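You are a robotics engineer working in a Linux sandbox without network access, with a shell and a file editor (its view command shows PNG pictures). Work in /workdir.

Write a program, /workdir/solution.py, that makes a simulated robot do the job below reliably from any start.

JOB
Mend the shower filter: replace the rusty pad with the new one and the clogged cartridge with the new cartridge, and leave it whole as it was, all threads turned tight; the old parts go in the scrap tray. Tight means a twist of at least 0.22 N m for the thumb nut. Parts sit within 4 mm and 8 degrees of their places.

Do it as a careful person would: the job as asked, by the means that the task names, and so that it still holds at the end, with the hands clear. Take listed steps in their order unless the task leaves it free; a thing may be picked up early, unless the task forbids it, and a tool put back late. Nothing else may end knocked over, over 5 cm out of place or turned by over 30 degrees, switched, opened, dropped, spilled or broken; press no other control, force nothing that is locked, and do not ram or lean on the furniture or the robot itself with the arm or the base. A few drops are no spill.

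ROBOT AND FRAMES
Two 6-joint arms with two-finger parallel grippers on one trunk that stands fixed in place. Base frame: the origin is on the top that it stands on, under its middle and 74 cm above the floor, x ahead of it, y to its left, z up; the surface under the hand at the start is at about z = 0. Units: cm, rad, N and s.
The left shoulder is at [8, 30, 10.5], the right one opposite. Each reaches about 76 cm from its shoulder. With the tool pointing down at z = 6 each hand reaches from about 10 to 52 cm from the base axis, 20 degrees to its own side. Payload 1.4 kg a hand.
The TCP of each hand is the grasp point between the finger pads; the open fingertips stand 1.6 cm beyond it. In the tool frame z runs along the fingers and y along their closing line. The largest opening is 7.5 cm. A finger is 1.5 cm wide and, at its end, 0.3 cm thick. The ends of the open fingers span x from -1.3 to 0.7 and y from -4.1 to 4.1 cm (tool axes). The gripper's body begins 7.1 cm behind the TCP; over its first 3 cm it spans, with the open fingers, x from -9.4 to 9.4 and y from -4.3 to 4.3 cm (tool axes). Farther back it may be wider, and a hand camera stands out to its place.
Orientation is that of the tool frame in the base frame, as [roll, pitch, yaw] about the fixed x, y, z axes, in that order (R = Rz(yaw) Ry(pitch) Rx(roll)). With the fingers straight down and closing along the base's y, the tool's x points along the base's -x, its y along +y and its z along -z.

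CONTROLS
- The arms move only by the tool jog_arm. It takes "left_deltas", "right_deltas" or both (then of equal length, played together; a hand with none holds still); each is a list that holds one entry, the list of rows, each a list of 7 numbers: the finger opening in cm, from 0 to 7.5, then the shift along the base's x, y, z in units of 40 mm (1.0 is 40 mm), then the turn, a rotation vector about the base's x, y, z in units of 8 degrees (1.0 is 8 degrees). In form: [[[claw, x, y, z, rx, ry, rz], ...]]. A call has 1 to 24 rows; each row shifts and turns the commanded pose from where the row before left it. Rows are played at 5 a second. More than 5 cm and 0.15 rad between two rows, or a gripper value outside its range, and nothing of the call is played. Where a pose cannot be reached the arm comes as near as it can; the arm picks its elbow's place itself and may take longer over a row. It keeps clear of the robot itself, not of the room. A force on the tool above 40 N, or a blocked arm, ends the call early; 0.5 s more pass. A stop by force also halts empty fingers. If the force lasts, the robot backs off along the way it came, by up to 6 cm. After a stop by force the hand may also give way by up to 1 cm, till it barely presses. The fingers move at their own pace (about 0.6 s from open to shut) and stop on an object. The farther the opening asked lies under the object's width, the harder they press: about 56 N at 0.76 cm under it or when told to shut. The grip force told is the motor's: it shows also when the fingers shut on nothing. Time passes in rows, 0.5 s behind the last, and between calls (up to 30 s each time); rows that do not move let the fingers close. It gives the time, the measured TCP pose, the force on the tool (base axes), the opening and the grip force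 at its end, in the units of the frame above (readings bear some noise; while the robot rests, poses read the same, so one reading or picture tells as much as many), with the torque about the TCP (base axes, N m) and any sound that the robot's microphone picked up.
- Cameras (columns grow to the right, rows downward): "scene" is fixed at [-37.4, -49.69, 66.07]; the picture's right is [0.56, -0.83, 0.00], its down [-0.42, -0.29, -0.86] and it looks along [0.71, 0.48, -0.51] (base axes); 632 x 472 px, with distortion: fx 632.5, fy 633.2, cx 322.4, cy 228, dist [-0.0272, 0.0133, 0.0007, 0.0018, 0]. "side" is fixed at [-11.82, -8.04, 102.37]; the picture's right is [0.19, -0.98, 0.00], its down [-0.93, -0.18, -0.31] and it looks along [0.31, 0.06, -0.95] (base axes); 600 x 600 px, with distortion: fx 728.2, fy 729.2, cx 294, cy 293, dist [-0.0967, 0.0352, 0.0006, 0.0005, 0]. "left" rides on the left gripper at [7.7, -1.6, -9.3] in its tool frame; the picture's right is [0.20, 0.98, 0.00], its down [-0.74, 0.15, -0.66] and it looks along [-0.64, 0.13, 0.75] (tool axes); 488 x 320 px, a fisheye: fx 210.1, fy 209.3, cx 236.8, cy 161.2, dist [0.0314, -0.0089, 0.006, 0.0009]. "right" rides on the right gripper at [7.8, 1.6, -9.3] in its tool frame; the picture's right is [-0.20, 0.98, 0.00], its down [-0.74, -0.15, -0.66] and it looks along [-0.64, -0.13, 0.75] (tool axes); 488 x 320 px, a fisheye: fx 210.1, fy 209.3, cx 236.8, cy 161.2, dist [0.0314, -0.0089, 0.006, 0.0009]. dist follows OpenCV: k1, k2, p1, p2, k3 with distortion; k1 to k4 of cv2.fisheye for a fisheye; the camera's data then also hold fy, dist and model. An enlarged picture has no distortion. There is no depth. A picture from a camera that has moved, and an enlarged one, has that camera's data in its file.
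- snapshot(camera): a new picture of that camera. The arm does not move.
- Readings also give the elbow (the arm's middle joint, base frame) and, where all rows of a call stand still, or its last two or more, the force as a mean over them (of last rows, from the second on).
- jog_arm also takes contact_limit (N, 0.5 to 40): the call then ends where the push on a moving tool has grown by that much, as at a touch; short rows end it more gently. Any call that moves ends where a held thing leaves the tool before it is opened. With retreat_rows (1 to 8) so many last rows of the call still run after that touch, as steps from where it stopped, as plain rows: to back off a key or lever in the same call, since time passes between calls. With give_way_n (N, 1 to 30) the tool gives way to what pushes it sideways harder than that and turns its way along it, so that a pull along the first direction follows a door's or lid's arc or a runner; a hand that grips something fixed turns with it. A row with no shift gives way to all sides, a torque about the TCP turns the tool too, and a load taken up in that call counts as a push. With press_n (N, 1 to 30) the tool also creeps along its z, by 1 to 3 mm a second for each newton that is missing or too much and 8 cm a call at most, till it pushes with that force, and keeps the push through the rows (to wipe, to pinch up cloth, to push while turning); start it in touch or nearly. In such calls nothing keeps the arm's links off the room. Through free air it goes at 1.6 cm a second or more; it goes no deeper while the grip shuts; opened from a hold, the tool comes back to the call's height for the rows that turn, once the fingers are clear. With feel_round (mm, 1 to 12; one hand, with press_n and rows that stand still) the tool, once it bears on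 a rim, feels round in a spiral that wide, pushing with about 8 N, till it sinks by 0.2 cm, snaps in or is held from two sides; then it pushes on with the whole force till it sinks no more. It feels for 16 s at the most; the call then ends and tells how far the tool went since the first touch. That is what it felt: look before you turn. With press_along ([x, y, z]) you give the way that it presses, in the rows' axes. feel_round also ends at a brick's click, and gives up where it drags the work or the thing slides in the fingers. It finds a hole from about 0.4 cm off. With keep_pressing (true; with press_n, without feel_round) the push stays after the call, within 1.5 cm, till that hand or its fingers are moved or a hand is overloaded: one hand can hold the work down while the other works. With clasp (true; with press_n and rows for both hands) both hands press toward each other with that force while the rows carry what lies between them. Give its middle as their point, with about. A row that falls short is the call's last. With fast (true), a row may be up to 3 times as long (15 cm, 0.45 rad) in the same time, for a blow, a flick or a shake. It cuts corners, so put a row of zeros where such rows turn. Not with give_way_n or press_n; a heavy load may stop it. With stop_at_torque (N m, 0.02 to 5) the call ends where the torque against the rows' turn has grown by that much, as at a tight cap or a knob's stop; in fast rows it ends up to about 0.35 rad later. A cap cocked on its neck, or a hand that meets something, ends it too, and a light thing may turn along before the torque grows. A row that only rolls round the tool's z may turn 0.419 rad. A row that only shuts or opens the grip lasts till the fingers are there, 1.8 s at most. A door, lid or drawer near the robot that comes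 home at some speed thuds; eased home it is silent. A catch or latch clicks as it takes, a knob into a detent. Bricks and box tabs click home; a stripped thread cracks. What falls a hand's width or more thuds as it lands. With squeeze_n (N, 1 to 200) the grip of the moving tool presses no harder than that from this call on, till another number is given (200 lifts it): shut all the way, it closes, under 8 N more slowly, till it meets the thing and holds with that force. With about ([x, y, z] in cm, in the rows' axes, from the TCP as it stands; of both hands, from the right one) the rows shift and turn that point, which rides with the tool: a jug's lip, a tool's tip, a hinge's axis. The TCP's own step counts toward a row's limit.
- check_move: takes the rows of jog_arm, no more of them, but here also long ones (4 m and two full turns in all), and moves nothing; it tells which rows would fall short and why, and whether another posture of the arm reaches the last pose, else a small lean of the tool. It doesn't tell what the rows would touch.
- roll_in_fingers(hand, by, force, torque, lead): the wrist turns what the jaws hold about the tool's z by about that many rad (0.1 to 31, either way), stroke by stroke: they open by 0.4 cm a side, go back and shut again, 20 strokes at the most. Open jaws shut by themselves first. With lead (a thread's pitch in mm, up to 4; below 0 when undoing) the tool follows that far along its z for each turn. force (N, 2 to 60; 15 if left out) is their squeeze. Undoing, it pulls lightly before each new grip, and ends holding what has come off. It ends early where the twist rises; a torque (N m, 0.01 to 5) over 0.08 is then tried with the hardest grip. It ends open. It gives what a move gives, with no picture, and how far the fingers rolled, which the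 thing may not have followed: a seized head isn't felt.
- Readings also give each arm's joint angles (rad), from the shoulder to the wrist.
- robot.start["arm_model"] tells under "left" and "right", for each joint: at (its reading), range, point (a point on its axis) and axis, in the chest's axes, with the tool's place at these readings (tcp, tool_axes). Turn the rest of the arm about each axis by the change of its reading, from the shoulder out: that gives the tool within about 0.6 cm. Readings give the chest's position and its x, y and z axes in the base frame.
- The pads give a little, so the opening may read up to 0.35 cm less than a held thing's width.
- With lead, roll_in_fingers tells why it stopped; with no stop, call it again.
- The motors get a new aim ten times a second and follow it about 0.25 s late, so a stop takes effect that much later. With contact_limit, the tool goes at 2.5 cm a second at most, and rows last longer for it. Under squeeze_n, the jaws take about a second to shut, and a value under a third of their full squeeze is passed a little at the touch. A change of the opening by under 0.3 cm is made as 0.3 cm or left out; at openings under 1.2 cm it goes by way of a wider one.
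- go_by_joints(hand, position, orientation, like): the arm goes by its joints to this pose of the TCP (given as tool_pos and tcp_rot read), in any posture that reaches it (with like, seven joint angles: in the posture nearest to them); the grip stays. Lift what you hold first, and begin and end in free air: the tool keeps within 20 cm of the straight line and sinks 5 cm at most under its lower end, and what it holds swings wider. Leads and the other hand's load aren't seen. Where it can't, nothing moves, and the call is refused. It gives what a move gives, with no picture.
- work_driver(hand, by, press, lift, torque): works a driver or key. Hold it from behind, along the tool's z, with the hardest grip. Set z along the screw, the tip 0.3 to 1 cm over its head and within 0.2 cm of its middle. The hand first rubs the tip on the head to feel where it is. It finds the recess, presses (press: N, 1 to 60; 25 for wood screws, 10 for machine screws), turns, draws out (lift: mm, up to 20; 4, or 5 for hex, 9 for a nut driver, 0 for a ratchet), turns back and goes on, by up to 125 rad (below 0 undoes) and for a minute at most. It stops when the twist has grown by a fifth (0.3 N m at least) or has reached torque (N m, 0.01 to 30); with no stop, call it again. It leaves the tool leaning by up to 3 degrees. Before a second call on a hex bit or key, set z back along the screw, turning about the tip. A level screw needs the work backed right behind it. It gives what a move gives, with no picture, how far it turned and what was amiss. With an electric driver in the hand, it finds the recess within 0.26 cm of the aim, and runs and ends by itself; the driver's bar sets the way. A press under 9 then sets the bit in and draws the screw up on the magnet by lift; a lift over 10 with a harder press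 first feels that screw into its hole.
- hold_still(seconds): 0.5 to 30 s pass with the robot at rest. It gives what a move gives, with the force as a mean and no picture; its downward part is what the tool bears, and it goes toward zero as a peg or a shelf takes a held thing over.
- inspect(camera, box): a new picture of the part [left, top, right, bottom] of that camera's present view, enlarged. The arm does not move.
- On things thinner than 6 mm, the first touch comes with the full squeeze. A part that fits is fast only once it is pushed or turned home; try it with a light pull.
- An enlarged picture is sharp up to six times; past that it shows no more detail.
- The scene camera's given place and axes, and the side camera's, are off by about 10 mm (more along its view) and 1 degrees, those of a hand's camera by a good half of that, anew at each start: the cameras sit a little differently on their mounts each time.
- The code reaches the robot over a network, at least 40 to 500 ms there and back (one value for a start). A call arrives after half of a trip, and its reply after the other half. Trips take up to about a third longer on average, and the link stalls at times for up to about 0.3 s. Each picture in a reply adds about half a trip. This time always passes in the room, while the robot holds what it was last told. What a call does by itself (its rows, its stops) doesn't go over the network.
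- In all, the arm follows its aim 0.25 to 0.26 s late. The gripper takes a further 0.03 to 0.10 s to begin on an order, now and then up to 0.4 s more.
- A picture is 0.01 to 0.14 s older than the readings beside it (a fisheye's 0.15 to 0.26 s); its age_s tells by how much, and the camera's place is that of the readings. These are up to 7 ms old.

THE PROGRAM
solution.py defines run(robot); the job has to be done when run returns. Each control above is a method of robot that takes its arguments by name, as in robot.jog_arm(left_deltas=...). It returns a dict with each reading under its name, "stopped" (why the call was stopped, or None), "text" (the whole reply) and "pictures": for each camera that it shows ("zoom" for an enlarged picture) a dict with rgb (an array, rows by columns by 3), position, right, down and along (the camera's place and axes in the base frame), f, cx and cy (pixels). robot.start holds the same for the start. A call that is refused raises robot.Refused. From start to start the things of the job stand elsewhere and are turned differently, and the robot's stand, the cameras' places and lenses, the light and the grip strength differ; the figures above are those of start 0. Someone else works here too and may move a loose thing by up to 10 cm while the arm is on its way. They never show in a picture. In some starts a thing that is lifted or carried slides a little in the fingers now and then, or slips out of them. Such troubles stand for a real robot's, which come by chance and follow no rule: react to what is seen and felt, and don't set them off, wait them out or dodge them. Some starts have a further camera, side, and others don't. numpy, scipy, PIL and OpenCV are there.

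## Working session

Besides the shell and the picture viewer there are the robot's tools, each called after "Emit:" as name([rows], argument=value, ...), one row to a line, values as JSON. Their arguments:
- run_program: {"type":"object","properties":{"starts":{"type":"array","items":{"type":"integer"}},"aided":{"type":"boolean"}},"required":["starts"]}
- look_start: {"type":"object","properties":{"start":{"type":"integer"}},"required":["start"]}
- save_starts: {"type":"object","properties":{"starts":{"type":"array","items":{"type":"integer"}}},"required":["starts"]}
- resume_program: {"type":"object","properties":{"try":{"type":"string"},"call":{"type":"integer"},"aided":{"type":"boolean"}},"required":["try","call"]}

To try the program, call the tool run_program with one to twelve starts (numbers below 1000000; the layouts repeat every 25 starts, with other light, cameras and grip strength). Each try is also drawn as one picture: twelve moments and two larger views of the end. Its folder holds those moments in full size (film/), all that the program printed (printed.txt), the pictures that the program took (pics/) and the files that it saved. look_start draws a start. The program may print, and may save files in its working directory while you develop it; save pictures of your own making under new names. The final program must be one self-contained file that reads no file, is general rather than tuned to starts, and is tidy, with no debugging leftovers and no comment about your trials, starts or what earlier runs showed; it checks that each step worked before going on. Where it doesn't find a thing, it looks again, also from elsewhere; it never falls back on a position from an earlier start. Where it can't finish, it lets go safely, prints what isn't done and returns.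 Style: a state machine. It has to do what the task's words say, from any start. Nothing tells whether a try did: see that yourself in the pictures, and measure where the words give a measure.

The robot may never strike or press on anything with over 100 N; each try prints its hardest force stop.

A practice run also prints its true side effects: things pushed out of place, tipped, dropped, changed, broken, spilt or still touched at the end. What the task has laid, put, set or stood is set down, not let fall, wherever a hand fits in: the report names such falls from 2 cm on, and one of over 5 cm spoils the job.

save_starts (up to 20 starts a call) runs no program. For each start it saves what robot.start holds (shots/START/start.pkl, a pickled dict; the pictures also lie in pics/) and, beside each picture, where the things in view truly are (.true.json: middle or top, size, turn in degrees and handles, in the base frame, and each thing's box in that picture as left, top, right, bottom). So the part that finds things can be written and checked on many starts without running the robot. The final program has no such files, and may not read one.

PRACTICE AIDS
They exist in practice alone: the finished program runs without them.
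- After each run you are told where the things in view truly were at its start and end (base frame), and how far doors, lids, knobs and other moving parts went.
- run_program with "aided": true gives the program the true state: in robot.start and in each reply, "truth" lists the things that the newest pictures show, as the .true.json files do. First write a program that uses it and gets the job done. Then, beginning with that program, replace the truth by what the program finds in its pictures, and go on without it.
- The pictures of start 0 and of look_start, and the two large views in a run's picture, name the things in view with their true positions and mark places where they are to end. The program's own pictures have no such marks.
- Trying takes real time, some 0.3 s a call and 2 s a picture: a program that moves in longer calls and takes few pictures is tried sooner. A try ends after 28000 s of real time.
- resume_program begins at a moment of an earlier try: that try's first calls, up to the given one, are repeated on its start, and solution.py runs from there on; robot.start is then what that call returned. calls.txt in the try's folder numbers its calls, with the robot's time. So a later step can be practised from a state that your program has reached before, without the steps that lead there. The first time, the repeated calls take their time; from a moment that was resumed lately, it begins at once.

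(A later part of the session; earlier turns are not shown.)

```bash
cd /workdir/dev && cat src/50_room.py src/60_arm.py
```

```text
# ---------------------------------------------------------------- what stands in the way

@dataclass
class Post:
    """An upright cylinder that stands on the table."""
    pos: np.ndarray
    radius: float
    top: float

    def distance(self, points):
        out, above = length(points[..., :2] - self.pos[:2]) - self.radius, points[..., 2] - self.top
        return np.hypot(np.maximum(out, 0), np.maximum(above, 0)) + np.minimum(np.maximum(out, above), 0)


class Block:
    """A convex body, given in its own frame by its faces (outward normal, a point on the face)."""

    def __init__(self, faces, rot, pos):
        normals, points = (np.array(column, float) for column in zip(*faces))
        self.normals = unit(normals) @ rot.T
        self.levels = (self.normals * (points @ rot.T + pos)).sum(1)

    def distance(self, points):
        return (points @ self.normals.T - self.levels).max(-1)

    def hides(self, points, eye):
        near, far = self.normals @ eye - self.levels, points @ self.normals.T - self.levels
        crossing = near / np.where(np.abs(near - far) < 1e-9, 1e-9, near - far)
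        first = np.where(near > 0, np.where(far < 0, crossing, np.inf), 0).max(-1)
        return first < np.where((near <= 0) & (far > 0), crossing, 1).min(-1)


@dataclass
class Balls:
    centres: np.ndarray
    radii: np.ndarray

    def distance(self, points):
        return (length(points[..., None, :] - self.centres) - self.radii).min(-1)


def box(low, high, yaw, pos):
    return Block([(-axis, low) for axis in np.eye(3)] + [(axis, high) for axis in np.eye(3)], about_z(yaw), pos)


def leaflet_block(yaw, pos):
    low, high = (-10, -21.5, 0), (10, 21.5, 26.8)
    faces = [(-axis, low) for axis in np.eye(3)] + [(axis, high) for axis in np.eye(3)]
    return Block(faces + [((-26.5, 0, 15.15), low)], about_z(yaw), pos)


def hand_blocks(width, rot, pos):
    """What may hide things from the hand's camera: the gripper's body and the two fingers."""
    body = Block([((0, 0, 1), (0, 0, -6.8)), ((1, 0, 0), (1.2, 0, 0)), ((-1, 0, 0), (-10, 0, 0)), ((0, 0, -1), (0, 0, -15)),
                  ((0, 1, 0), (0, 5.5, 0)), ((0, -1, 0), (0, -5.5, 0))], rot, pos)
    return [body] + [Block([((0, -s, 0), (0, s * width / 2, 0)), ((1, 0, 0), (0.65, 0, 0)), ((0, 0, 1), (0, 0, 1.75)),
                   ((-3.1, 0, 2.63), (-0.9, 0, 1.65)), ((0, s, 0.3), (0, s * (width / 2 + 0.42), 1.6))], rot, pos)
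            for s in (-1, 1)]


def hand_balls(width, camera_y):
    """Balls (x, y, z, radius) in the tool's frame that fill fingers, gripper and camera."""
    finger = [(0.25, 0.17, 1.3, 0.33), (-0.55, 0.17, 1.3, 0.33), (0.05, 0.3, 0.1, 0.55), (-1.6, 0.3, -0.1, 0.55),
              (-0.1, 0.5, -1.5, 0.7), (-3.0, 0.6, -1.9, 0.75), (-0.5, 1.0, -3.8, 1.2), (-5.2, 1.0, -3.7, 1.2),
              (-8.3, 1.0, -4.7, 1.2)]
    balls = [(x, s * (width / 2 + y), z, radius) for x, y, z, radius in finger for s in (-1, 1)]
    balls += [(x, y, -7.7, 1.9) for x in (-1.2, -4.45, -7.7) for y in (-2.7, 0, 2.7)]
    balls += [(-4.45, 0, -12, 3.2), (-4.45, 0, -16.4, 3.8), (1, camera_y / 2, -12.4, 1.2), (4.5, camera_y, -11.8, 1.5),
              (8.5, camera_y, -10.2, 2.4)]
    return np.array(balls)


def cheapest_path(nodes, scale, unease, blocked):
    """A chain of free straight legs from the first node to the second; legs are tested only as they are wanted."""
    points = nodes * scale
    spans = length(points[:, None] - points) + 1e-6
    costs, free = spans ** 1.1 * (1 + unease[:, None] + unease) + 2, set()
    for _ in range(120):
        totals, previous = dijkstra(costs, indices=1, return_predecessors=True)
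        if not np.isfinite(totals[0]):
            return None
        path = [0]
        while path[-1] != 1:
            path.append(previous[path[-1]])
        for a, b in set(zip(path, path[1:])) - free:
            steps = np.linspace(nodes[a], nodes[b], int(spans[a, b] / 1.2) + 2)
            hits = steps[blocked(steps)]
            if len(hits):
                away = length(points - hits[len(hits) // 2] * scale)
                costs *= np.where((away[:, None] + away) ** 2 - spans ** 2 < 4 * 2.5 ** 2, 1.6, 1)
                costs[a, b] = costs[b, a] = np.inf
            else:
                free.add((a, b))
        if free >= set(zip(path, path[1:])):
            return nodes[path]
    return None


# ---------------------------------------------------------------- an arm

OPEN = 7.5
CLEARANCE = 1.8
JOINT_MARGIN = 0.04
DRAG = np.array([3.0, 6.0, 5.0, 3.5, 4.5, 3.5]) * 1e-3     # how far friction holds each joint behind its aim
STANCE_SCALE = np.array([30, 1, 1, 12, 15, 15])
NO_LOAD = np.zeros((0, 4))


class Arm:
    """An arm with its hand camera. It moves between stances: (bearing, radius, height, yaw, tilt, lean) of the
    tool about the arm's foot, the yaw being counted from the bearing."""

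    def __init__(self, robot, side, obstacles):
        self.robot, self.side, self.obstacles = robot, side, obstacles
        self.chain = Chain(robot.start, side)
        self.foot = at_height(self.chain.points[0], 0)
        self.inward = -np.sign(self.foot[1])
        self.q, self.slack, self.drag = self.chain.zero, np.zeros(6), np.zeros(6)
        self.claw, self.load, self.load_width = OPEN, NO_LOAD, 0.0
        self.random = np.random.default_rng(0)
        self.note(robot.start)
        self.visited = [self.q]
        self.lens = robot.start["pictures"][side]
        view = View(self.lens)
        self.calibration = Calibration(self.chain, (view.eye - self.read_pos) @ self.read_rot, view.axes @ self.read_rot)

    # ---- readings

    def note(self, reply):
        def reading(name):
            return np.array(reply[f"{self.side}_{name}"], float)
        self.read_pos, self.read_rot = reading("tool_pos"), Rotation.from_euler("xyz", reading("tcp_rot")).as_matrix()
        q = solve_joints(self.chain.walk, self.read_pos, self.read_rot, reading("joint angles")[JOINTS])[0]
        self.q, self.slack = q, np.clip(self.slack + (q - self.q) / 0.004, -1, 1)
        self.width, self.torque = float(reading("width")), reading("torque")
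        self.force = reading("mean force" if f"{self.side}_mean force" in reply else "force")

    def walk(self, q):
        return self.calibration.walk(q, self.slack)

    def pose(self):
        return self.walk(self.q)[:2]

    # ---- pictures

    def view(self, picture):
        (pos, rot), (eye, axes) = self.pose(), self.calibration.mount()
        view, blocks = View(picture, pos + rot @ eye, axes @ rot.T), hand_blocks(self.width, rot, pos)
        view.blocked = lambda points: np.any([block.hides(points, view.eye) for block in blocks], 0)
        return view

    def snapshot(self):
        return self.view(self.robot.snapshot(camera=self.side)["pictures"][self.side]).mask_hand()

    def zoom(self, point, radius):
        """An enlarged picture of what lies within radius of the point."""
        view = self.view(self.lens)
        half = max(25.0, view.f * np.arctan(radius / length(point - view.eye)))
        size = np.array(view.rgb.shape[1::-1])
        middle = np.clip(view.project(point), 20, size - 20)
        frame = [int(v) for v in (*np.maximum(middle - half, 0), *np.minimum(middle + half, size))]
        return self.view(self.robot.inspect(camera=self.side, box=frame)["pictures"]["zoom"])

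    # ---- stances

    def stance(self, pos, rot):
        away = pos - self.foot
        turned = inverse(about_z(heading(away))) @ rot @ DOWN
        angles = Rotation.from_matrix(turned.reshape(-1, 3, 3)).as_euler("ZYX").reshape(pos.shape) * [1, 1, -1]
        return np.concatenate([np.stack([heading(away), length(away[..., :2]), pos[..., 2]], -1), angles], -1)

    def pose_at(self, stances):
        bearing, radius, z, yaw, tilt, lean = np.moveaxis(stances, -1, 0)
        pos = self.foot + np.stack([radius * np.cos(bearing), radius * np.sin(bearing), z], -1)
        return pos, tool_rot(bearing + yaw, tilt, lean)

    def yaw_at(self, point):
        """The tool's yaw, counted from the point's bearing."""
        return wrap(heading(self.pose()[1][:, 1]) - np.pi / 2 - heading(point - self.foot))

    def reach(self, stances):
        """The joint readings at these stances, and how far they stay from the joints' limits."""
        guess = np.broadcast_to(self.chain.zero, stances.shape) * [0, 1, 1, 1, 1, 0]
        guess[..., 0], guess[..., 5] = stances[..., 0], -stances[..., 3]
        q, solved = solve_joints(self.walk, *self.pose_at(stances), guess)
        return q, np.where(solved, self.chain.margin(q), -1.0)

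    def limb_balls(self, joints, upper_arm):
        """The centres of the balls that fill the upper arm, or the forearm and wrist."""
        ends = [(1, 2, 6)] if upper_arm else [(2, 3, 6), (3, 4, 2)]
        return np.concatenate([joints[..., a, None, :] + np.linspace(0, 1, count)[:, None]
                               * (joints[..., b, None, :] - joints[..., a, None, :]) for a, b, count in ends], -2)

    def hand(self, width=None, load=None):
        balls = hand_balls(self.width if width is None else width, self.calibration.eye[1])
        return np.vstack([balls, self.load if load is None else load])

    def body(self):
        """The arm as an obstacle."""
        pos, rot, joints, _ = self.walk(self.q)
        hand = self.hand()[self.hand()[:, 3] > 0.6]
        limbs = np.vstack([self.limb_balls(joints, True), self.limb_balls(joints, False)])
        return Balls(np.vstack([hand[:, :3] @ rot.T + pos, limbs]), np.r_[hand[:, 3] + 1.5, np.full(len(limbs), 6.0)])

    def clearance(self, stances, obstacles, hand=None):
        """The hand's gap to the obstacles and to its own upper arm, and the joints' margin, at these stances."""
        hand = self.hand() if hand is None else hand
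        q, margin = self.reach(stances)
        pos, rot, joints, _ = self.walk(q)
        centres = hand[:, :3] @ inverse(rot) + pos[..., None, :]
        upper_arm, forearm = self.limb_balls(joints, True), self.limb_balls(joints, False)
        gap = (length(centres[..., None, :] - upper_arm[..., None, :, :]).min(-1) - hand[:, 3] - 4.0).min(-1)
        centres, radii = np.concatenate([centres, forearm], -2), np.r_[hand[:, 3], np.full(forearm.shape[-2], 4.2)]
        for obstacle in obstacles:
            gap = np.minimum(gap, (obstacle.distance(centres) - radii).min(-1))
        return gap, margin

    def viewpoints(self, target, radius, distances, careful=False):
        """Free stances from which the camera has what lies within radius of the target in the clear part of its
        picture. A careful arm stays high and near its foot."""
        low, high = ([-0.9, 16, 18, -1, -0.5, 0], [0.9, 21, 27, 1, 0.2, 0]) if careful else (
            [-0.9, 15, 14, -2, -0.65, 0], [0.9, 45, 30, 2, 0.4, 0])
        stances = self.random.uniform(low, high, (25000, 6)) + heading(target - self.foot) * np.eye(6)[0]
        (pos, rot), (eye, axes) = self.pose_at(stances), self.calibration.mount()
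        sight = apply(axes @ inverse(rot), target - pos - apply(rot, eye))
        (across, up), half = np.arctan2(sight[:, :2] * [1, -1], sight[:, 2:]).T, np.arctan(radius / length(sight))
        stances = stances[(np.abs(across) + half < deg(45)) & (up + half < deg(42)) & (up - half / 2 > deg(4))
                          & (length(sight) > distances[0]) & (length(sight) < distances[1])][:600]
        if len(stances):
            gap, margin = self.clearance(stances, self.obstacles(self))
            stances = stances[(gap > (4.5 if careful else 3)) & (margin > 0.06)]
        return stances

    def route(self, goal):
        """Stances that lead to the goal clear of everything; a load is kept low and upright where it can be."""
        start, obstacles = self.stance(*self.pose()), self.obstacles(self)
        ends = np.array([start, goal])
        gaps, margins = self.clearance(ends, obstacles)
        if gaps[1] < 0 or margins[1] < 0:
            raise Trouble(f"the {self.side} arm cannot go there")

        def blocked(stances):
            away = length((stances[:, None] - ends) * STANCE_SCALE)
            gap, margin = self.clearance(stances, obstacles)
            return ((gap < np.minimum(CLEARANCE, (gaps - 0.15 + 0.2 * away).min(1)))
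                    | (margin < np.minimum(JOINT_MARGIN, (margins - 0.01 + 0.003 * away).min(1))))

        for count, scatter in ((0, 0.0), (200, 0.6), (400, 1.0), (600, 1.5), (900, 1.5)):
            mixes = 1.6 * self.random.random((count, 1)) + self.random.normal(-0.3, 0.25, (count, 6))
            noise = self.random.normal(0, scatter, (count, 6)) * [0.22, 7, 8, 0.6, 0.3, 0]
            noise[:, 2] = np.abs(noise[:, 2])
            nodes = start + np.clip(mixes, 0, 1) * (goal - start) + noise * (self.random.random((count, 6)) < 0.6)
            nodes[::6, 2], nodes[::6, 4] = self.random.uniform(18, 26, len(nodes[::6])), deg(-25)
            nodes = np.vstack([ends, nodes[~blocked(nodes)]] if count else [ends])
            unease = (0.04 * nodes[:, 2] + 3 * np.abs(nodes[:, 4] - goal[4])) * bool(len(self.load))
            path = cheapest_path(nodes, STANCE_SCALE, unease, blocked)
            if path is not None:
                return path
        raise Trouble(f"the {self.side} arm finds no free way")

    # ---- motion

    def jog(self, rows, **limits):
        """Plays rows of (shift, turn); returns why the robot stopped them, if it did."""
        rows = [[float(self.claw), *map(float, row[:3] / 4), *map(float, row[3:] / deg(8))] for row in rows]
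        for i in range(0, len(rows), 24):
            reply = self.robot.jog_arm(**{self.side + "_deltas": [rows[i:i + 24]]}, **limits)
            self.note(reply)
            if len(self.load) and self.width < self.load_width - 0.7:
                raise Slipped(f"the {self.side} hand has lost its load")
            if reply["stopped"]:
                return reply["stopped"]
        return None

    def follow(self, pos, rot, step=3.0, turn_step=0.12, rest=1, **limits):
        """Goes through closely spaced poses, of which the first is about the present one, easing in and out."""
        q = solve_joints(self.walk, pos, rot, self.reach(self.stance(pos, rot))[0])[0]
        q = np.vstack([self.q, np.clip(q, self.chain.low, self.chain.high)])
        pos, rot = self.chain.walk(q)[:2]
        spans = np.maximum(length(np.diff(pos, axis=0)) / step, length(turn_of(rot[1:] @ inverse(rot[:-1]))) / turn_step)
        times = np.r_[0, np.cumsum(spans)]
        count = int(times[-1]) + (3 if times[-1] > 2 else 1)
        pace = np.minimum(np.minimum(np.arange(1, count + 1), np.arange(count, 0, -1)), 2.5)
        moments = np.r_[0, np.cumsum(pace)] / pace.sum() * times[-1]
        q = np.stack([np.interp(moments, times, column) for column in q.T], -1)
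        drags = [self.drag]
        for change in np.diff(q, axis=0):
            drags.append(np.clip(drags[-1] + 2 * change, -DRAG, DRAG))
        pos, rot = self.chain.walk(q + drags - self.drag)[:2]
        self.drag = drags[-1]
        rows = np.c_[np.diff(pos, axis=0), turn_of(rot[1:] @ inverse(rot[:-1]))]
        return self.jog(np.vstack([rows, np.zeros((rest, 6))]), **limits)

    def line(self, pos, rot=None, **options):
        """Goes straight to a pose."""
        here, facing = self.pose()
        swing = np.zeros(3) if rot is None else turn_of(rot @ facing.T)
        shares = np.linspace(0, 1, int(length(pos - here) + 10 * length(swing)) + 2)[:, None]
        return self.follow(here + shares * (pos - here), turn(shares * swing) @ facing, **options)

    def settle(self, pos, rot, tolerance=0.1, tries=6):
        """Corrects what the soft joints have left undone."""
        for _ in range(tries):
            here, facing = self.pose()
            if length((pos - here) * [1, 1, 0.6]) < tolerance and length(turn_of(rot @ facing.T)) < 0.01 + 0.1 * tolerance:
                break
            self.line(pos, rot, step=1.5, rest=0)

    def rise(self, height, **options):
        stopped = self.line(self.pose()[0] + height * UP, **options)
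        if stopped:
            raise Trouble(f"the {self.side} arm was stopped: {stopped}")

    def touch_down(self, depth):
        """Sinks in small steps until the hand falls behind its aim; tells whether it did within depth."""
        self.rise(-0.6, rest=0)
        start = self.pose()[0][2]
        for sunk in np.arange(0.3, depth - 0.6, 0.3):
            self.rise(-0.3, rest=0)
            if self.pose()[0][2] > start - sunk + 0.3:
                return True
        return False

    def swing(self, axis, yaw, rise=0.0, **options):
        """Goes round an upright axis to this yaw."""
        pos, rot = self.pose()
        shares = np.linspace(0, 1, 30)
        turns = about_z(shares * (yaw - self.yaw_at(axis)))
        return self.follow(axis + apply(turns, pos - axis) + np.outer(shares * rise, UP), turns @ rot, **options)

    def travel(self, pos, rot):
        corners = self.route(self.stance(pos, rot))
        stances = np.vstack([np.linspace(a, b, 25) for a, b in zip(corners, corners[1:])])
        stopped = self.follow(*self.pose_at(stances), step=2.5 if len(self.load) else 3.8)
        if stopped:
            raise Trouble(f"the {self.side} arm was stopped on its way: {stopped}")

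    def travel_to(self, stance):
        """Goes to a stance, or as near it as the joints allow."""
        q = np.clip(self.reach(stance)[0], self.chain.low + JOINT_MARGIN, self.chain.high - JOINT_MARGIN)
        if np.abs(q - self.q).max() > 0.1:
            self.travel(*self.walk(q)[:2])

    def grip(self, opening, squeeze=200):
        self.claw, self.load = min(opening, OPEN), NO_LOAD
        self.jog(np.zeros((1, 6)), squeeze_n=squeeze)
```

```bash
cd /workdir/dev && cat src/65_bench.py src/70_plan.py
```

```text
# ---------------------------------------------------------------- the parts, and the bench that they stand on

TIP = 16.3                  # the height of the rod's end
TRAY_FLOOR = 0.4
PITCH = 0.125
YAWS = deg(np.arange(-135, 136, 15))
TABLE_MIDDLE, TABLE_SPAN = np.array([22.0, 0.0, 0.0]), (28, 54)
LOOKOUTS = [(0.6, 17, 22, 0, -0.31, 0), (1.25, 17, 22, 0, -0.31, 0), (-0.1, 17, 22, 0, -0.31, 0),
            (1.45, 19, 21, 0, -0.12, 0), (0.9, 20, 21, 0, -0.12, 0), (0.2, 20, 21, 0, -0.12, 0), (-0.6, 19, 21, 0, -0.2, 0)]
REST = (-0.7, 20, 24, 0, -0.4, 0)


@dataclass
class Hold:
    """A part's pose in the tool's frame."""
    rot: np.ndarray
    pos: np.ndarray

    def tool(self, arm, base, yaw):
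        """The tool's pose that stands the part upright on base; the yaw is counted from the base's bearing."""
        rot = about_z(heading(base - arm.foot) + yaw) @ self.rot.T
        return base - apply(rot, self.pos), rot


@dataclass(eq=False)
class Part:
    """A round part. Its base is the middle of its underside; its place is rod, table, tray, hand or unknown."""
    name: str
    model: object
    radius: float
    height: float
    seat: float             # the height of its base on the rod
    grip: float             # how far above its base the finger tips take it
    squeeze: float
    rod_tilts: tuple        # the tool's tilts, in degrees, that keep the gripper clear of the rod
    tilts: tuple
    place: str = "rod"
    base: np.ndarray = None
    soft: bool = False
    gates: tuple = (TIP,)   # the heights of its base at which it may catch on its way down the rod

    @property
    def opening(self):
        return 2 * self.radius + 1.7

    @property
    def size(self):
        return np.hypot(self.radius, self.height / 2)

    def hold(self, tilt):
        rot = tool_rot(0.0, deg(tilt)).T
        return Hold(rot, [-0.18 - 0.76 * deg(tilt), 0, 1.6] - self.grip * rot[:, 2])

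    def hover(self, place):
        """How far above its grip the hand, full or empty, is clear of the place."""
        if place == "rod":
            return max(TIP + 1.3 - self.seat, self.height - self.grip + 1.6)
        return max(self.height - self.grip + 2.4, 4.6 if place == "tray" else 3.0)

    def balls(self, hold):
        """Balls in the tool's frame that fill the held part."""
        radius = min(self.radius, self.height / 2)
        centres = np.vstack([circle(self.radius - radius, z, 8)[0] for z in np.linspace(radius, self.height - radius, 3)])
        centres = np.unique(centres.round(3), axis=0)
        return np.c_[centres @ hold.rot.T + hold.pos, np.full(len(centres), radius)]


def lean_of(rot):
    return np.arccos(min(1.0, rot[2, 2]))


def look_at(arm, part, base, span):
    """Where a part that stands upright within span of base truly is, or None."""
    view = arm.zoom(base + part.height / 2 * UP, 1.15 * part.size + span)
    start = slide(view, part.model, np.eye(3), base, span, frame=np.eye(3))
    fit = fit_edges(view, part.model, np.eye(3), start, [0.015, 0.015, 0.001, span, span, 0.3],
                    in_pixels(view, start, 0.3, 0.16, 0.09), (np.eye(3), base))
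    good = fit.score > 0.55 and fit.count > 35 and lean_of(fit.rot) < deg(6) and abs(fit.pos[2] - base[2]) < 1.2
    return fit.pos if good else None


def look_in_fingers(arm, part, hold):
    """How the part now sits in the fingers, or None if the picture does not tell."""
    pos, rot = arm.pose()
    frame, base = rot @ hold.rot, pos + rot @ hold.pos
    view = arm.zoom(base + part.height / 2 * frame[:, 2], 1.2 * part.size + 0.8)
    model = squashed(part.model, [1, (arm.width + 0.1) / (2 * part.radius), 1]) if part.soft else part.model
    both = np.kron(np.eye(2), frame)
    spread = both @ np.diag(np.array([0.03, 0.12, 0.001, 1.0, 0.12, 0.7]) ** 2) @ both.T
    pivot, fits = base + part.grip * frame[:, 2], []
    for angle, span in ((0, 0), (0, 1.2), (0.2, 1.2), (-0.2, 1.2), (0.4, 1.2), (-0.4, 1.2)):
        swing = turn(angle * frame[:, 1])
        start = pivot + swing @ (base - pivot)
        if span:
            start = slide(view, model, swing @ frame, start, span, frame=frame.T[[0, 2, 1]])
        fits.append(fit_edges(view, model, swing @ frame, start, spread, in_pixels(view, base, 0.3, 0.16, 0.09), (frame, base)))
        if fits[-1].score > 0.78:
            break
    fit = max(fits, key=lambda each: each.score)
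    return Hold(rot.T @ fit.rot, rot.T @ (fit.pos - pos)) if fit.score > (0.72 if part.model is bell_model else 0.55) else None


class Bench:
    """What is known of the things on the table, and the looks that find it out."""

    def __init__(self, robot):
        self.arms = [Arm(robot, side, self.obstacles) for side in ("left", "right")]
        self.site = self.tray = self.leaflet = None       # each (x, y, yaw)
        self.site_spread = [4.0, 4.0, 0.15]
        steep, any_tilt = (-25, -35), (-25, -35, -10, 20)
        self.parts = [
            Part("thumb nut", nut_model, 1.8, 1.8, 15.1, 0.9, 45, steep, steep + (-10,)),
            Part("sealing ring", ring_model, 1.3, 0.9, 14.2, 0.34, 12, steep, steep + (-10,)),
            Part("filter bell", bell_model, 2.9, 10.2, 4.0, 5.5, 25, (-30, -38), (-30, -38, -15), gates=(13.2, 6.5)),
            Part("spreader disc", disc_model, 2.25, 1.2, 12.0, 0.38, 20, steep, steep + (-10,)),
            Part("clogged cartridge", cartridge_model, 2.2, 6.0, 6.0, 3.8, 18, steep, steep + (-10,)),
            Part("rusty pad", rusty_pad_model, 2.15, 2.0, 4.0, 0.45, 10, (20,), any_tilt, soft=True),
            Part("new pad", new_pad_model, 2.15, 2.0, 4.0, 0.45, 10, (20,), any_tilt, "unknown", soft=True),
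            Part("new cartridge", cartridge_model, 2.2, 6.0, 6.0, 3.8, 18, steep, steep + (-10,), "unknown")]

    # ---- what stands where

    def on_rod(self, z):
        return at_height(self.site, z)

    def filter_body(self):
        if self.site is None:
            return []
        return [box((-4.5, -6, 0), (4.5, 6, 4), self.site[2], self.on_rod(0)), Post(self.site, 0.5, TIP),
                *[Post(self.site, part.radius, part.seat + part.height) for part in self.parts if part.place == "rod"]]

    def tray_body(self, hollow=False):
        if self.tray is None:
            return []
        return [box((7.0 if hollow else -7.5, -7.5, 0), (7.5, 7.5, 3), self.tray[2] + quarter * np.pi / 2, at_height(self.tray, 0))
                for quarter in range(4 if hollow else 1)]

    def furniture(self):
        leaflet = [] if self.leaflet is None else [leaflet_block(self.leaflet[2], at_height(self.leaflet, 0))]
        return [Post(np.zeros(3), 5.5, 80), *[Post(arm.foot, 5, 12) for arm in self.arms], *leaflet]

    def loose(self, but=None):
        return [Post(part.base, part.radius + 0.3, part.base[2] + part.height) for part in self.parts
                if part.place in ("table", "tray") and part is not but]

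    def obstacles(self, arm):
        return [Block([(UP, 0 * UP)], np.eye(3), 0 * UP), *self.furniture(), *self.filter_body(), *self.tray_body(),
                *self.loose(), *[other.body() for other in self.arms if other is not arm]]

    def go(self, arm, stance):
        """Takes the arm to a stance whose bearing counts toward the robot's middle."""
        arm.travel_to(np.array(stance) * [arm.inward, 1, 1, 1, 1, 1])

    def make_way(self, arm):
        for other in self.arms:
            if other is not arm:
                self.go(other, REST)

    # ---- calibration

    def recalibrate(self):
        site = np.zeros(3) if self.site is None else self.site
        site = calibrate([arm.calibration for arm in self.arms], site, self.site_spread)
        if self.site is not None:
            self.site = site

    def fix_site(self):
        """From here on the filter is the landmark that everything else is measured from."""
        self.site_spread = [0.01, 0.01, 0.001]
        for part in self.parts:
            if part.place == "rod":
                part.base = self.on_rod(part.seat)

    def sight_fingers(self, arm):
        pos, rot = arm.pose()
        view, model = View(arm.zoom(pos + rot[:, 2], 5).lens, *arm.calibration.mount()), finger_model(OPEN)
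        fit = fit_edges(view, model, np.eye(3), slide(view, model, np.eye(3), np.zeros(3), 1.6, 0.8), [0.01] * 3 + [0.7] * 3)
        if fit.score > 0.6:
            arm.calibration.add(None, None, view, fit, of_fingers=True)
            self.recalibrate()
        return fit.score > 0.6

    def sight_filter(self, arm, site=None):
        """Adds a sighting of the whole filter; the fewer the arm has, the farther it searches."""
        known = min(2, arm.calibration.count())
        site = self.site if site is None else site
        view, foot = arm.zoom(at_height(site, 8), (15, 12, 11)[known]), at_height(site, 0)
        starts = [turn(k * deg(4) * axis) for axis in np.eye(3) for k in (-1, 1)] if known < 2 else []
        if self.site is None:
            starts += list(about_z(deg(np.arange(12, 180, 12))))
        best = None
        for start in [np.eye(3), *starts]:
            rot = start @ about_z(site[2])
            pos = slide(view, whole_filter_model, rot, foot, (8, 3, 1.5)[known], (4, 1.5, 0)[known])
            fit = fit_edges(view, whole_filter_model, rot, pos, [0.08] * 3 + [2] * 3, (14, 8, 4, 3))
            if best is None or fit.score > best.score:
                best = fit
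            if best.score > 0.85:
                break
        if best.score < 0.72 or not min(best.shares) > 0.5:
            return False
        if self.site is None:
            self.site = at_height(best.pos + 8 * best.rot[:, 2], heading(best.rot[:, 0]))
        arm.calibration.add(arm.q, arm.slack, view, best)
        self.recalibrate()
        return True

    def find_filter(self):
        for stance in LOOKOUTS:
            for arm in self.arms:
                self.go(arm, stance)
                guesses = scan(arm.snapshot(), crown_model, TABLE_MIDDLE, (20, 30), 0.6)
                if any(self.sight_filter(arm, base) for _, base, _ in guesses):
                    return
                self.go(arm, LOOKOUTS[0])
        raise Trouble("the filter is nowhere to be seen")

    def sight_all_round(self, arm, count, careful=False):
        """Adds sightings from postures that are as unlike each other as can be."""
        seen = 0
        for attempt in range(2 * count):
            stances = arm.viewpoints(self.on_rod(8), 9, (20, 55 if careful else 42), careful)
            if seen == count or not len(stances):
                break
            postures = arm.reach(stances)[0]
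            novelty = length((postures[:, None] - arm.visited) * [2.5, 1, 1, 1, 1, 0.5]).min(1)
            if arm.calibration.count() == 0:
                novelty = np.minimum(novelty, 0.3 * attempt) - np.abs(stances[:, 3])
            arm.travel_to(stances[np.argmax(novelty - 0.12 * length(postures - arm.q))])
            arm.visited.append(arm.q)
            seen += self.sight_filter(arm)
        if arm.calibration.count() < 3:
            raise Trouble(f"the {arm.side} camera does not make out the filter")

    # ---- finding things

    def find_square(self, view, model, centre, span, yaws, least):
        """The (x, y, yaw) of the tray or the leaflet in a picture, or None."""
        fits = []
        for _, pos, yaw in scan(view, model, centre, span, 1.2, yaws):
            fits.append(fit_edges(view, model, about_z(yaw), pos, [0.003, 0.003, 0.1, 1.5, 1.5, 0.1], in_pixels(view, pos, 2, 1, 0.6)))
        fits = [fit for fit in fits if fit.score > 0.68 and fit.score * fit.count > least and fit.doubt() < 0.5]
        if not fits:
            return None
        fit = max(fits, key=lambda each: each.score * each.count)
        return at_height(fit.pos, heading(fit.rot[:, 0]))

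    def find_tray(self, view, centre=TABLE_MIDDLE, span=TABLE_SPAN):
        tray = self.find_square(view, tray_model, centre, span, deg(np.arange(-45, 45, 9)), 20)
        if tray is not None:
            self.tray = tray
        return tray is not None

    def find_part(self, arm, view, part, centre=TABLE_MIDDLE, span=TABLE_SPAN):
        others = [*self.furniture(), *self.filter_body(), *self.loose(part)]
        for _, base, _ in scan(view, lambda eye: part.model(eye, 18), at_height(centre, 0), span, 0.45, count=5):
            if min(thing.distance(base + UP) for thing in others) > 0 and not self.behind_leaflet(base + UP, view.eye):
                base = look_at(arm, part, base, 1.2)
                if base is not None:
                    part.base, part.place = base, "table"
                    return True
        return False

    def behind_leaflet(self, point, eye):
        return self.leaflet is not None and leaflet_block(self.leaflet[2], at_height(self.leaflet, 0)).hides(point, eye)

    def missing(self):
        names = [name for name, pose in (("leaflet", self.leaflet), ("scrap tray", self.tray)) if pose is None]
        return names + [part.name for part in self.parts if part.place == "unknown"]

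    def search_near(self, part):
        """Looks for a part round the place where it last was, from one viewpoint after another."""
        centre = at_height(part.base, 0)
        for arm in sorted(self.arms, key=lambda each: length(each.pose()[0] - centre)):
            self.make_way(arm)
            stances, eyes = arm.viewpoints(centre, 9, (22, 42)), []
            for _ in range(3 if len(stances) else 0):
                places = arm.pose_at(stances)[0]
                novelty = np.min([length(places - eye) for eye in eyes], 0) if eyes else 0
                best = np.argmax(novelty - 0.3 * length((stances - arm.stance(*arm.pose())) * STANCE_SCALE))
                eyes.append(places[best])
                arm.travel_to(stances[best])
                if self.find_part(arm, arm.snapshot(), part, centre, 16):
                    return

    def survey(self):
        """Looks over the table from one lookout after another, until nothing is missing."""
        if not self.missing():
            return
        for lookouts in (LOOKOUTS[:3], LOOKOUTS[3:]):
            for arm in self.arms[::-1]:
                self.make_way(arm)
                for stance in lookouts:
                    self.go(arm, stance)
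                    view = arm.snapshot()
                    if self.leaflet is None:
                        self.leaflet = self.find_square(view, leaflet_model, np.array([52, 0, 0]), (20, 32), deg(np.arange(-32, 33, 4)), 18)
                    if self.tray is None:
                        self.find_tray(view)
                    for part in self.parts:
                        if part.place == "unknown":
                            self.find_part(arm, view, part)
                    if not self.missing():
                        return
        raise Trouble("not to be seen: " + ", ".join(self.missing()))


# ---------------------------------------------------------------- which hand takes a part, how, and where to

@dataclass
class Move:
    part: Part
    arm: Arm
    grasp: Hold             # as planned
    hold: Hold              # as last seen
    goal: str
    target: np.ndarray


@dataclass
class Stroke:
    ease: float
    low: float
    high: float
    entry: float            # the yaw at which the hand comes down on the nut and leaves it

    @property
    def span(self):
        return self.high - self.low


class Planner:
    def __init__(self, bench):
        self.bench, self.kept_free = bench, {}

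    def ease(self, arm, part, hold, bases, place, rise=None):
        """How well the hand gets at the part on each base from each of YAWS; minus infinity where it cannot."""
        bench = self.bench
        things = [*bench.furniture(), *bench.loose(part), *bench.tray_body(hollow=place == "tray")]
        things += [] if place == "rod" else bench.filter_body()
        heights = np.multiply.outer([0, rise or part.hover(place)], UP)[:, None, None]
        stances = arm.stance(*hold.tool(arm, bases[:, None] + heights, YAWS))
        gap, margin = (each.min(0) for each in arm.clearance(stances, things, arm.hand(part.opening, NO_LOAD)))
        ease = np.minimum(gap, 3.5) + 10 * np.minimum(margin, 0.2) - 0.3 * np.abs(YAWS)
        return np.where((gap > 0.6) & (margin > 0.03), ease, -np.inf)

    def best_yaw(self, arm, part, hold, base, place):
        if place == "rod" and part.model is nut_model:
            return self.stroke(arm, part, hold).entry
        ease = self.ease(arm, part, hold, base[None], place)[0]
        if np.isinf(ease.max()):
            raise Trouble(f"the {arm.side} hand cannot get there with the {part.name}")
        return YAWS[ease.argmax()]

    def stroke(self, arm, nut, hold):
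        """The best range of yaws, up to a third of a turn, through which the hand can turn the nut."""
        ease, entry = (self.ease(arm, nut, hold, self.bench.on_rod(nut.seat)[None], "rod", rise)[0] for rise in (1.3, None))
        ranges = [slice(i, i + steps + 1) for steps in range(3, 9) for i in range(len(YAWS) - steps)]
        worth = [min(ease[each].min(), entry[each].max()) + 0.6 * (len(YAWS[each]) - 9) for each in ranges]
        best = ranges[np.argmax(worth)]
        return Stroke(max(worth), YAWS[best][0], YAWS[best][-1], YAWS[best][entry[best].argmax()])

    def spots(self, part, place):
        """Where the part may be put in this place, and what each spot is worth."""
        bench = self.bench
        if place == "rod":
            return bench.on_rod(part.seat)[None], np.zeros(1)
        if place == "tray":
            offsets = np.mgrid[-3.2:3.3:1.6, -3.2:3.3:1.6, 0:1].reshape(3, -1).T
            spots = offsets @ about_z(bench.tray[2]).T + at_height(bench.tray, TRAY_FLOOR)
            room = np.min([np.full(len(spots), 9.0)] + [thing.distance(spots) for thing in bench.loose(part)], 0) - part.radius
            first = not any(other.place == "tray" for other in bench.parts)
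            return spots[room > 1], (0.5 * length(offsets) * (1 if first else -0.3))[room > 1]
        spots = np.mgrid[8:45:3.5, -42:43:3.5, 0:1].reshape(3, -1).T
        fixed = [*bench.furniture(), *bench.filter_body(), *bench.tray_body()]
        room = [thing.distance(spots + UP) - part.height / 2 for thing in fixed]
        kept = [post for other, post in self.kept_free.items() if other is not part and other.place == "rod"]
        room += [thing.distance(spots + UP) - max(part.height, thing.top) / 2 for thing in bench.loose(part) + kept]
        room = np.min(room, 0) - part.radius
        worth = 0.6 * np.minimum(room, 5.5) - 0.06 * length(spots - bench.on_rod(0))
        return spots[room > 1], worth[room > 1]

    def rate(self, part, bases, place, wanted):
        """The ease for each arm and tilt, as far as wanted, at each base."""
        table = np.full((2, len(part.tilts), len(bases)), -np.inf)
        for a, t in np.argwhere(wanted):
            arm, tilt = self.bench.arms[a], part.tilts[t]
            near = length(bases - arm.foot) < 60
            if place == "rod" and tilt not in part.rod_tilts or not near.any():
                continue
            if place == "rod" and part.model is nut_model:
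                table[a, t] = self.stroke(arm, part, part.hold(tilt)).ease
            else:
                table[a, t, near] = self.ease(arm, part, part.hold(tilt), bases[near], place).max(1)
        return table - 0.3 * np.arange(len(part.tilts))[:, None]

    def move(self, part, goal):
        """The move that takes the part to its goal or, where one grip cannot, to a spot where it is taken anew."""
        everything = np.ones((2, len(part.tilts)), bool)
        source = self.rate(part, part.base[None], part.place, everything)
        spots, worth = self.spots(part, goal)
        target = self.rate(part, spots, goal, np.isfinite(source[..., 0]) if goal == "table" else everything)
        options = source + target + worth
        if np.isinf(options.max(initial=-np.inf)) and goal != "table":
            target, goal = (target + worth).max(-1, keepdims=True, initial=-np.inf), "table"
            spots, worth = self.spots(part, goal)
            stage = self.rate(part, spots, goal, np.isfinite(np.maximum(source, target))[..., 0])
            options = source + stage + (stage + target).max((0, 1)) + worth
        if np.isinf(options.max(initial=-np.inf)):
            return None
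        a, t, spot = np.unravel_index(options.argmax(), options.shape)
        return Move(part, self.bench.arms[a], part.hold(part.tilts[t]), part.hold(part.tilts[t]), goal, spots[spot])

    def keep_room_for(self, part):
        move = self.move(part, "table")
        self.kept_free = {part: Post(move.target, part.radius, part.height)} if move else {}

    def working_stances(self, arm):
        """Stances over the whole filter that are like those in which the hand will work at the rod."""
        stances = []
        for part in self.bench.parts[0], self.bench.parts[5]:
            hold = part.hold(part.rod_tilts[0])
            ease = self.ease(arm, part, hold, part.base[None], "rod")[0]
            sides = [YAWS < -0.5, YAWS > 0.5] + ([] if part.soft else [np.abs(YAWS) < 0.3])
            yaws = [YAWS[side][ease[side].argmax()] for side in sides if np.isfinite(ease[side].max())]
            stances += [arm.stance(*hold.tool(arm, self.bench.on_rod(TIP + 3), yaw)) for yaw in yaws]
        stances = np.reshape(stances, (-1, 6))
        gap, margin = arm.clearance(stances, self.bench.obstacles(arm))
        return stances[(gap > 1) & (margin > 0.03)]

    def beside_rod(self, move, yaw):
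        """A pose near the rod's end in which the held part shows against a clear background."""
        arm, over = move.arm, self.bench.on_rod(TIP + 1.3)
        pos, rot = move.hold.tool(arm, over, yaw)
        sides = apply(about_z(deg([0, 180, 90, 270])), unit(at_height(rot[:, 1], 0)))
        places = pos + (move.part.radius + 2.6) * sides
        gap, margin = arm.clearance(arm.stance(places, np.array([rot] * 4)), self.bench.obstacles(arm))
        ease = np.minimum(gap, 2) + 20 * np.minimum(margin, 0.1) - [0, 0, 0.8, 0.8] - 9 * ((gap < 0.3) | (margin < 0.02))
        return places[ease.argmax()], rot
```

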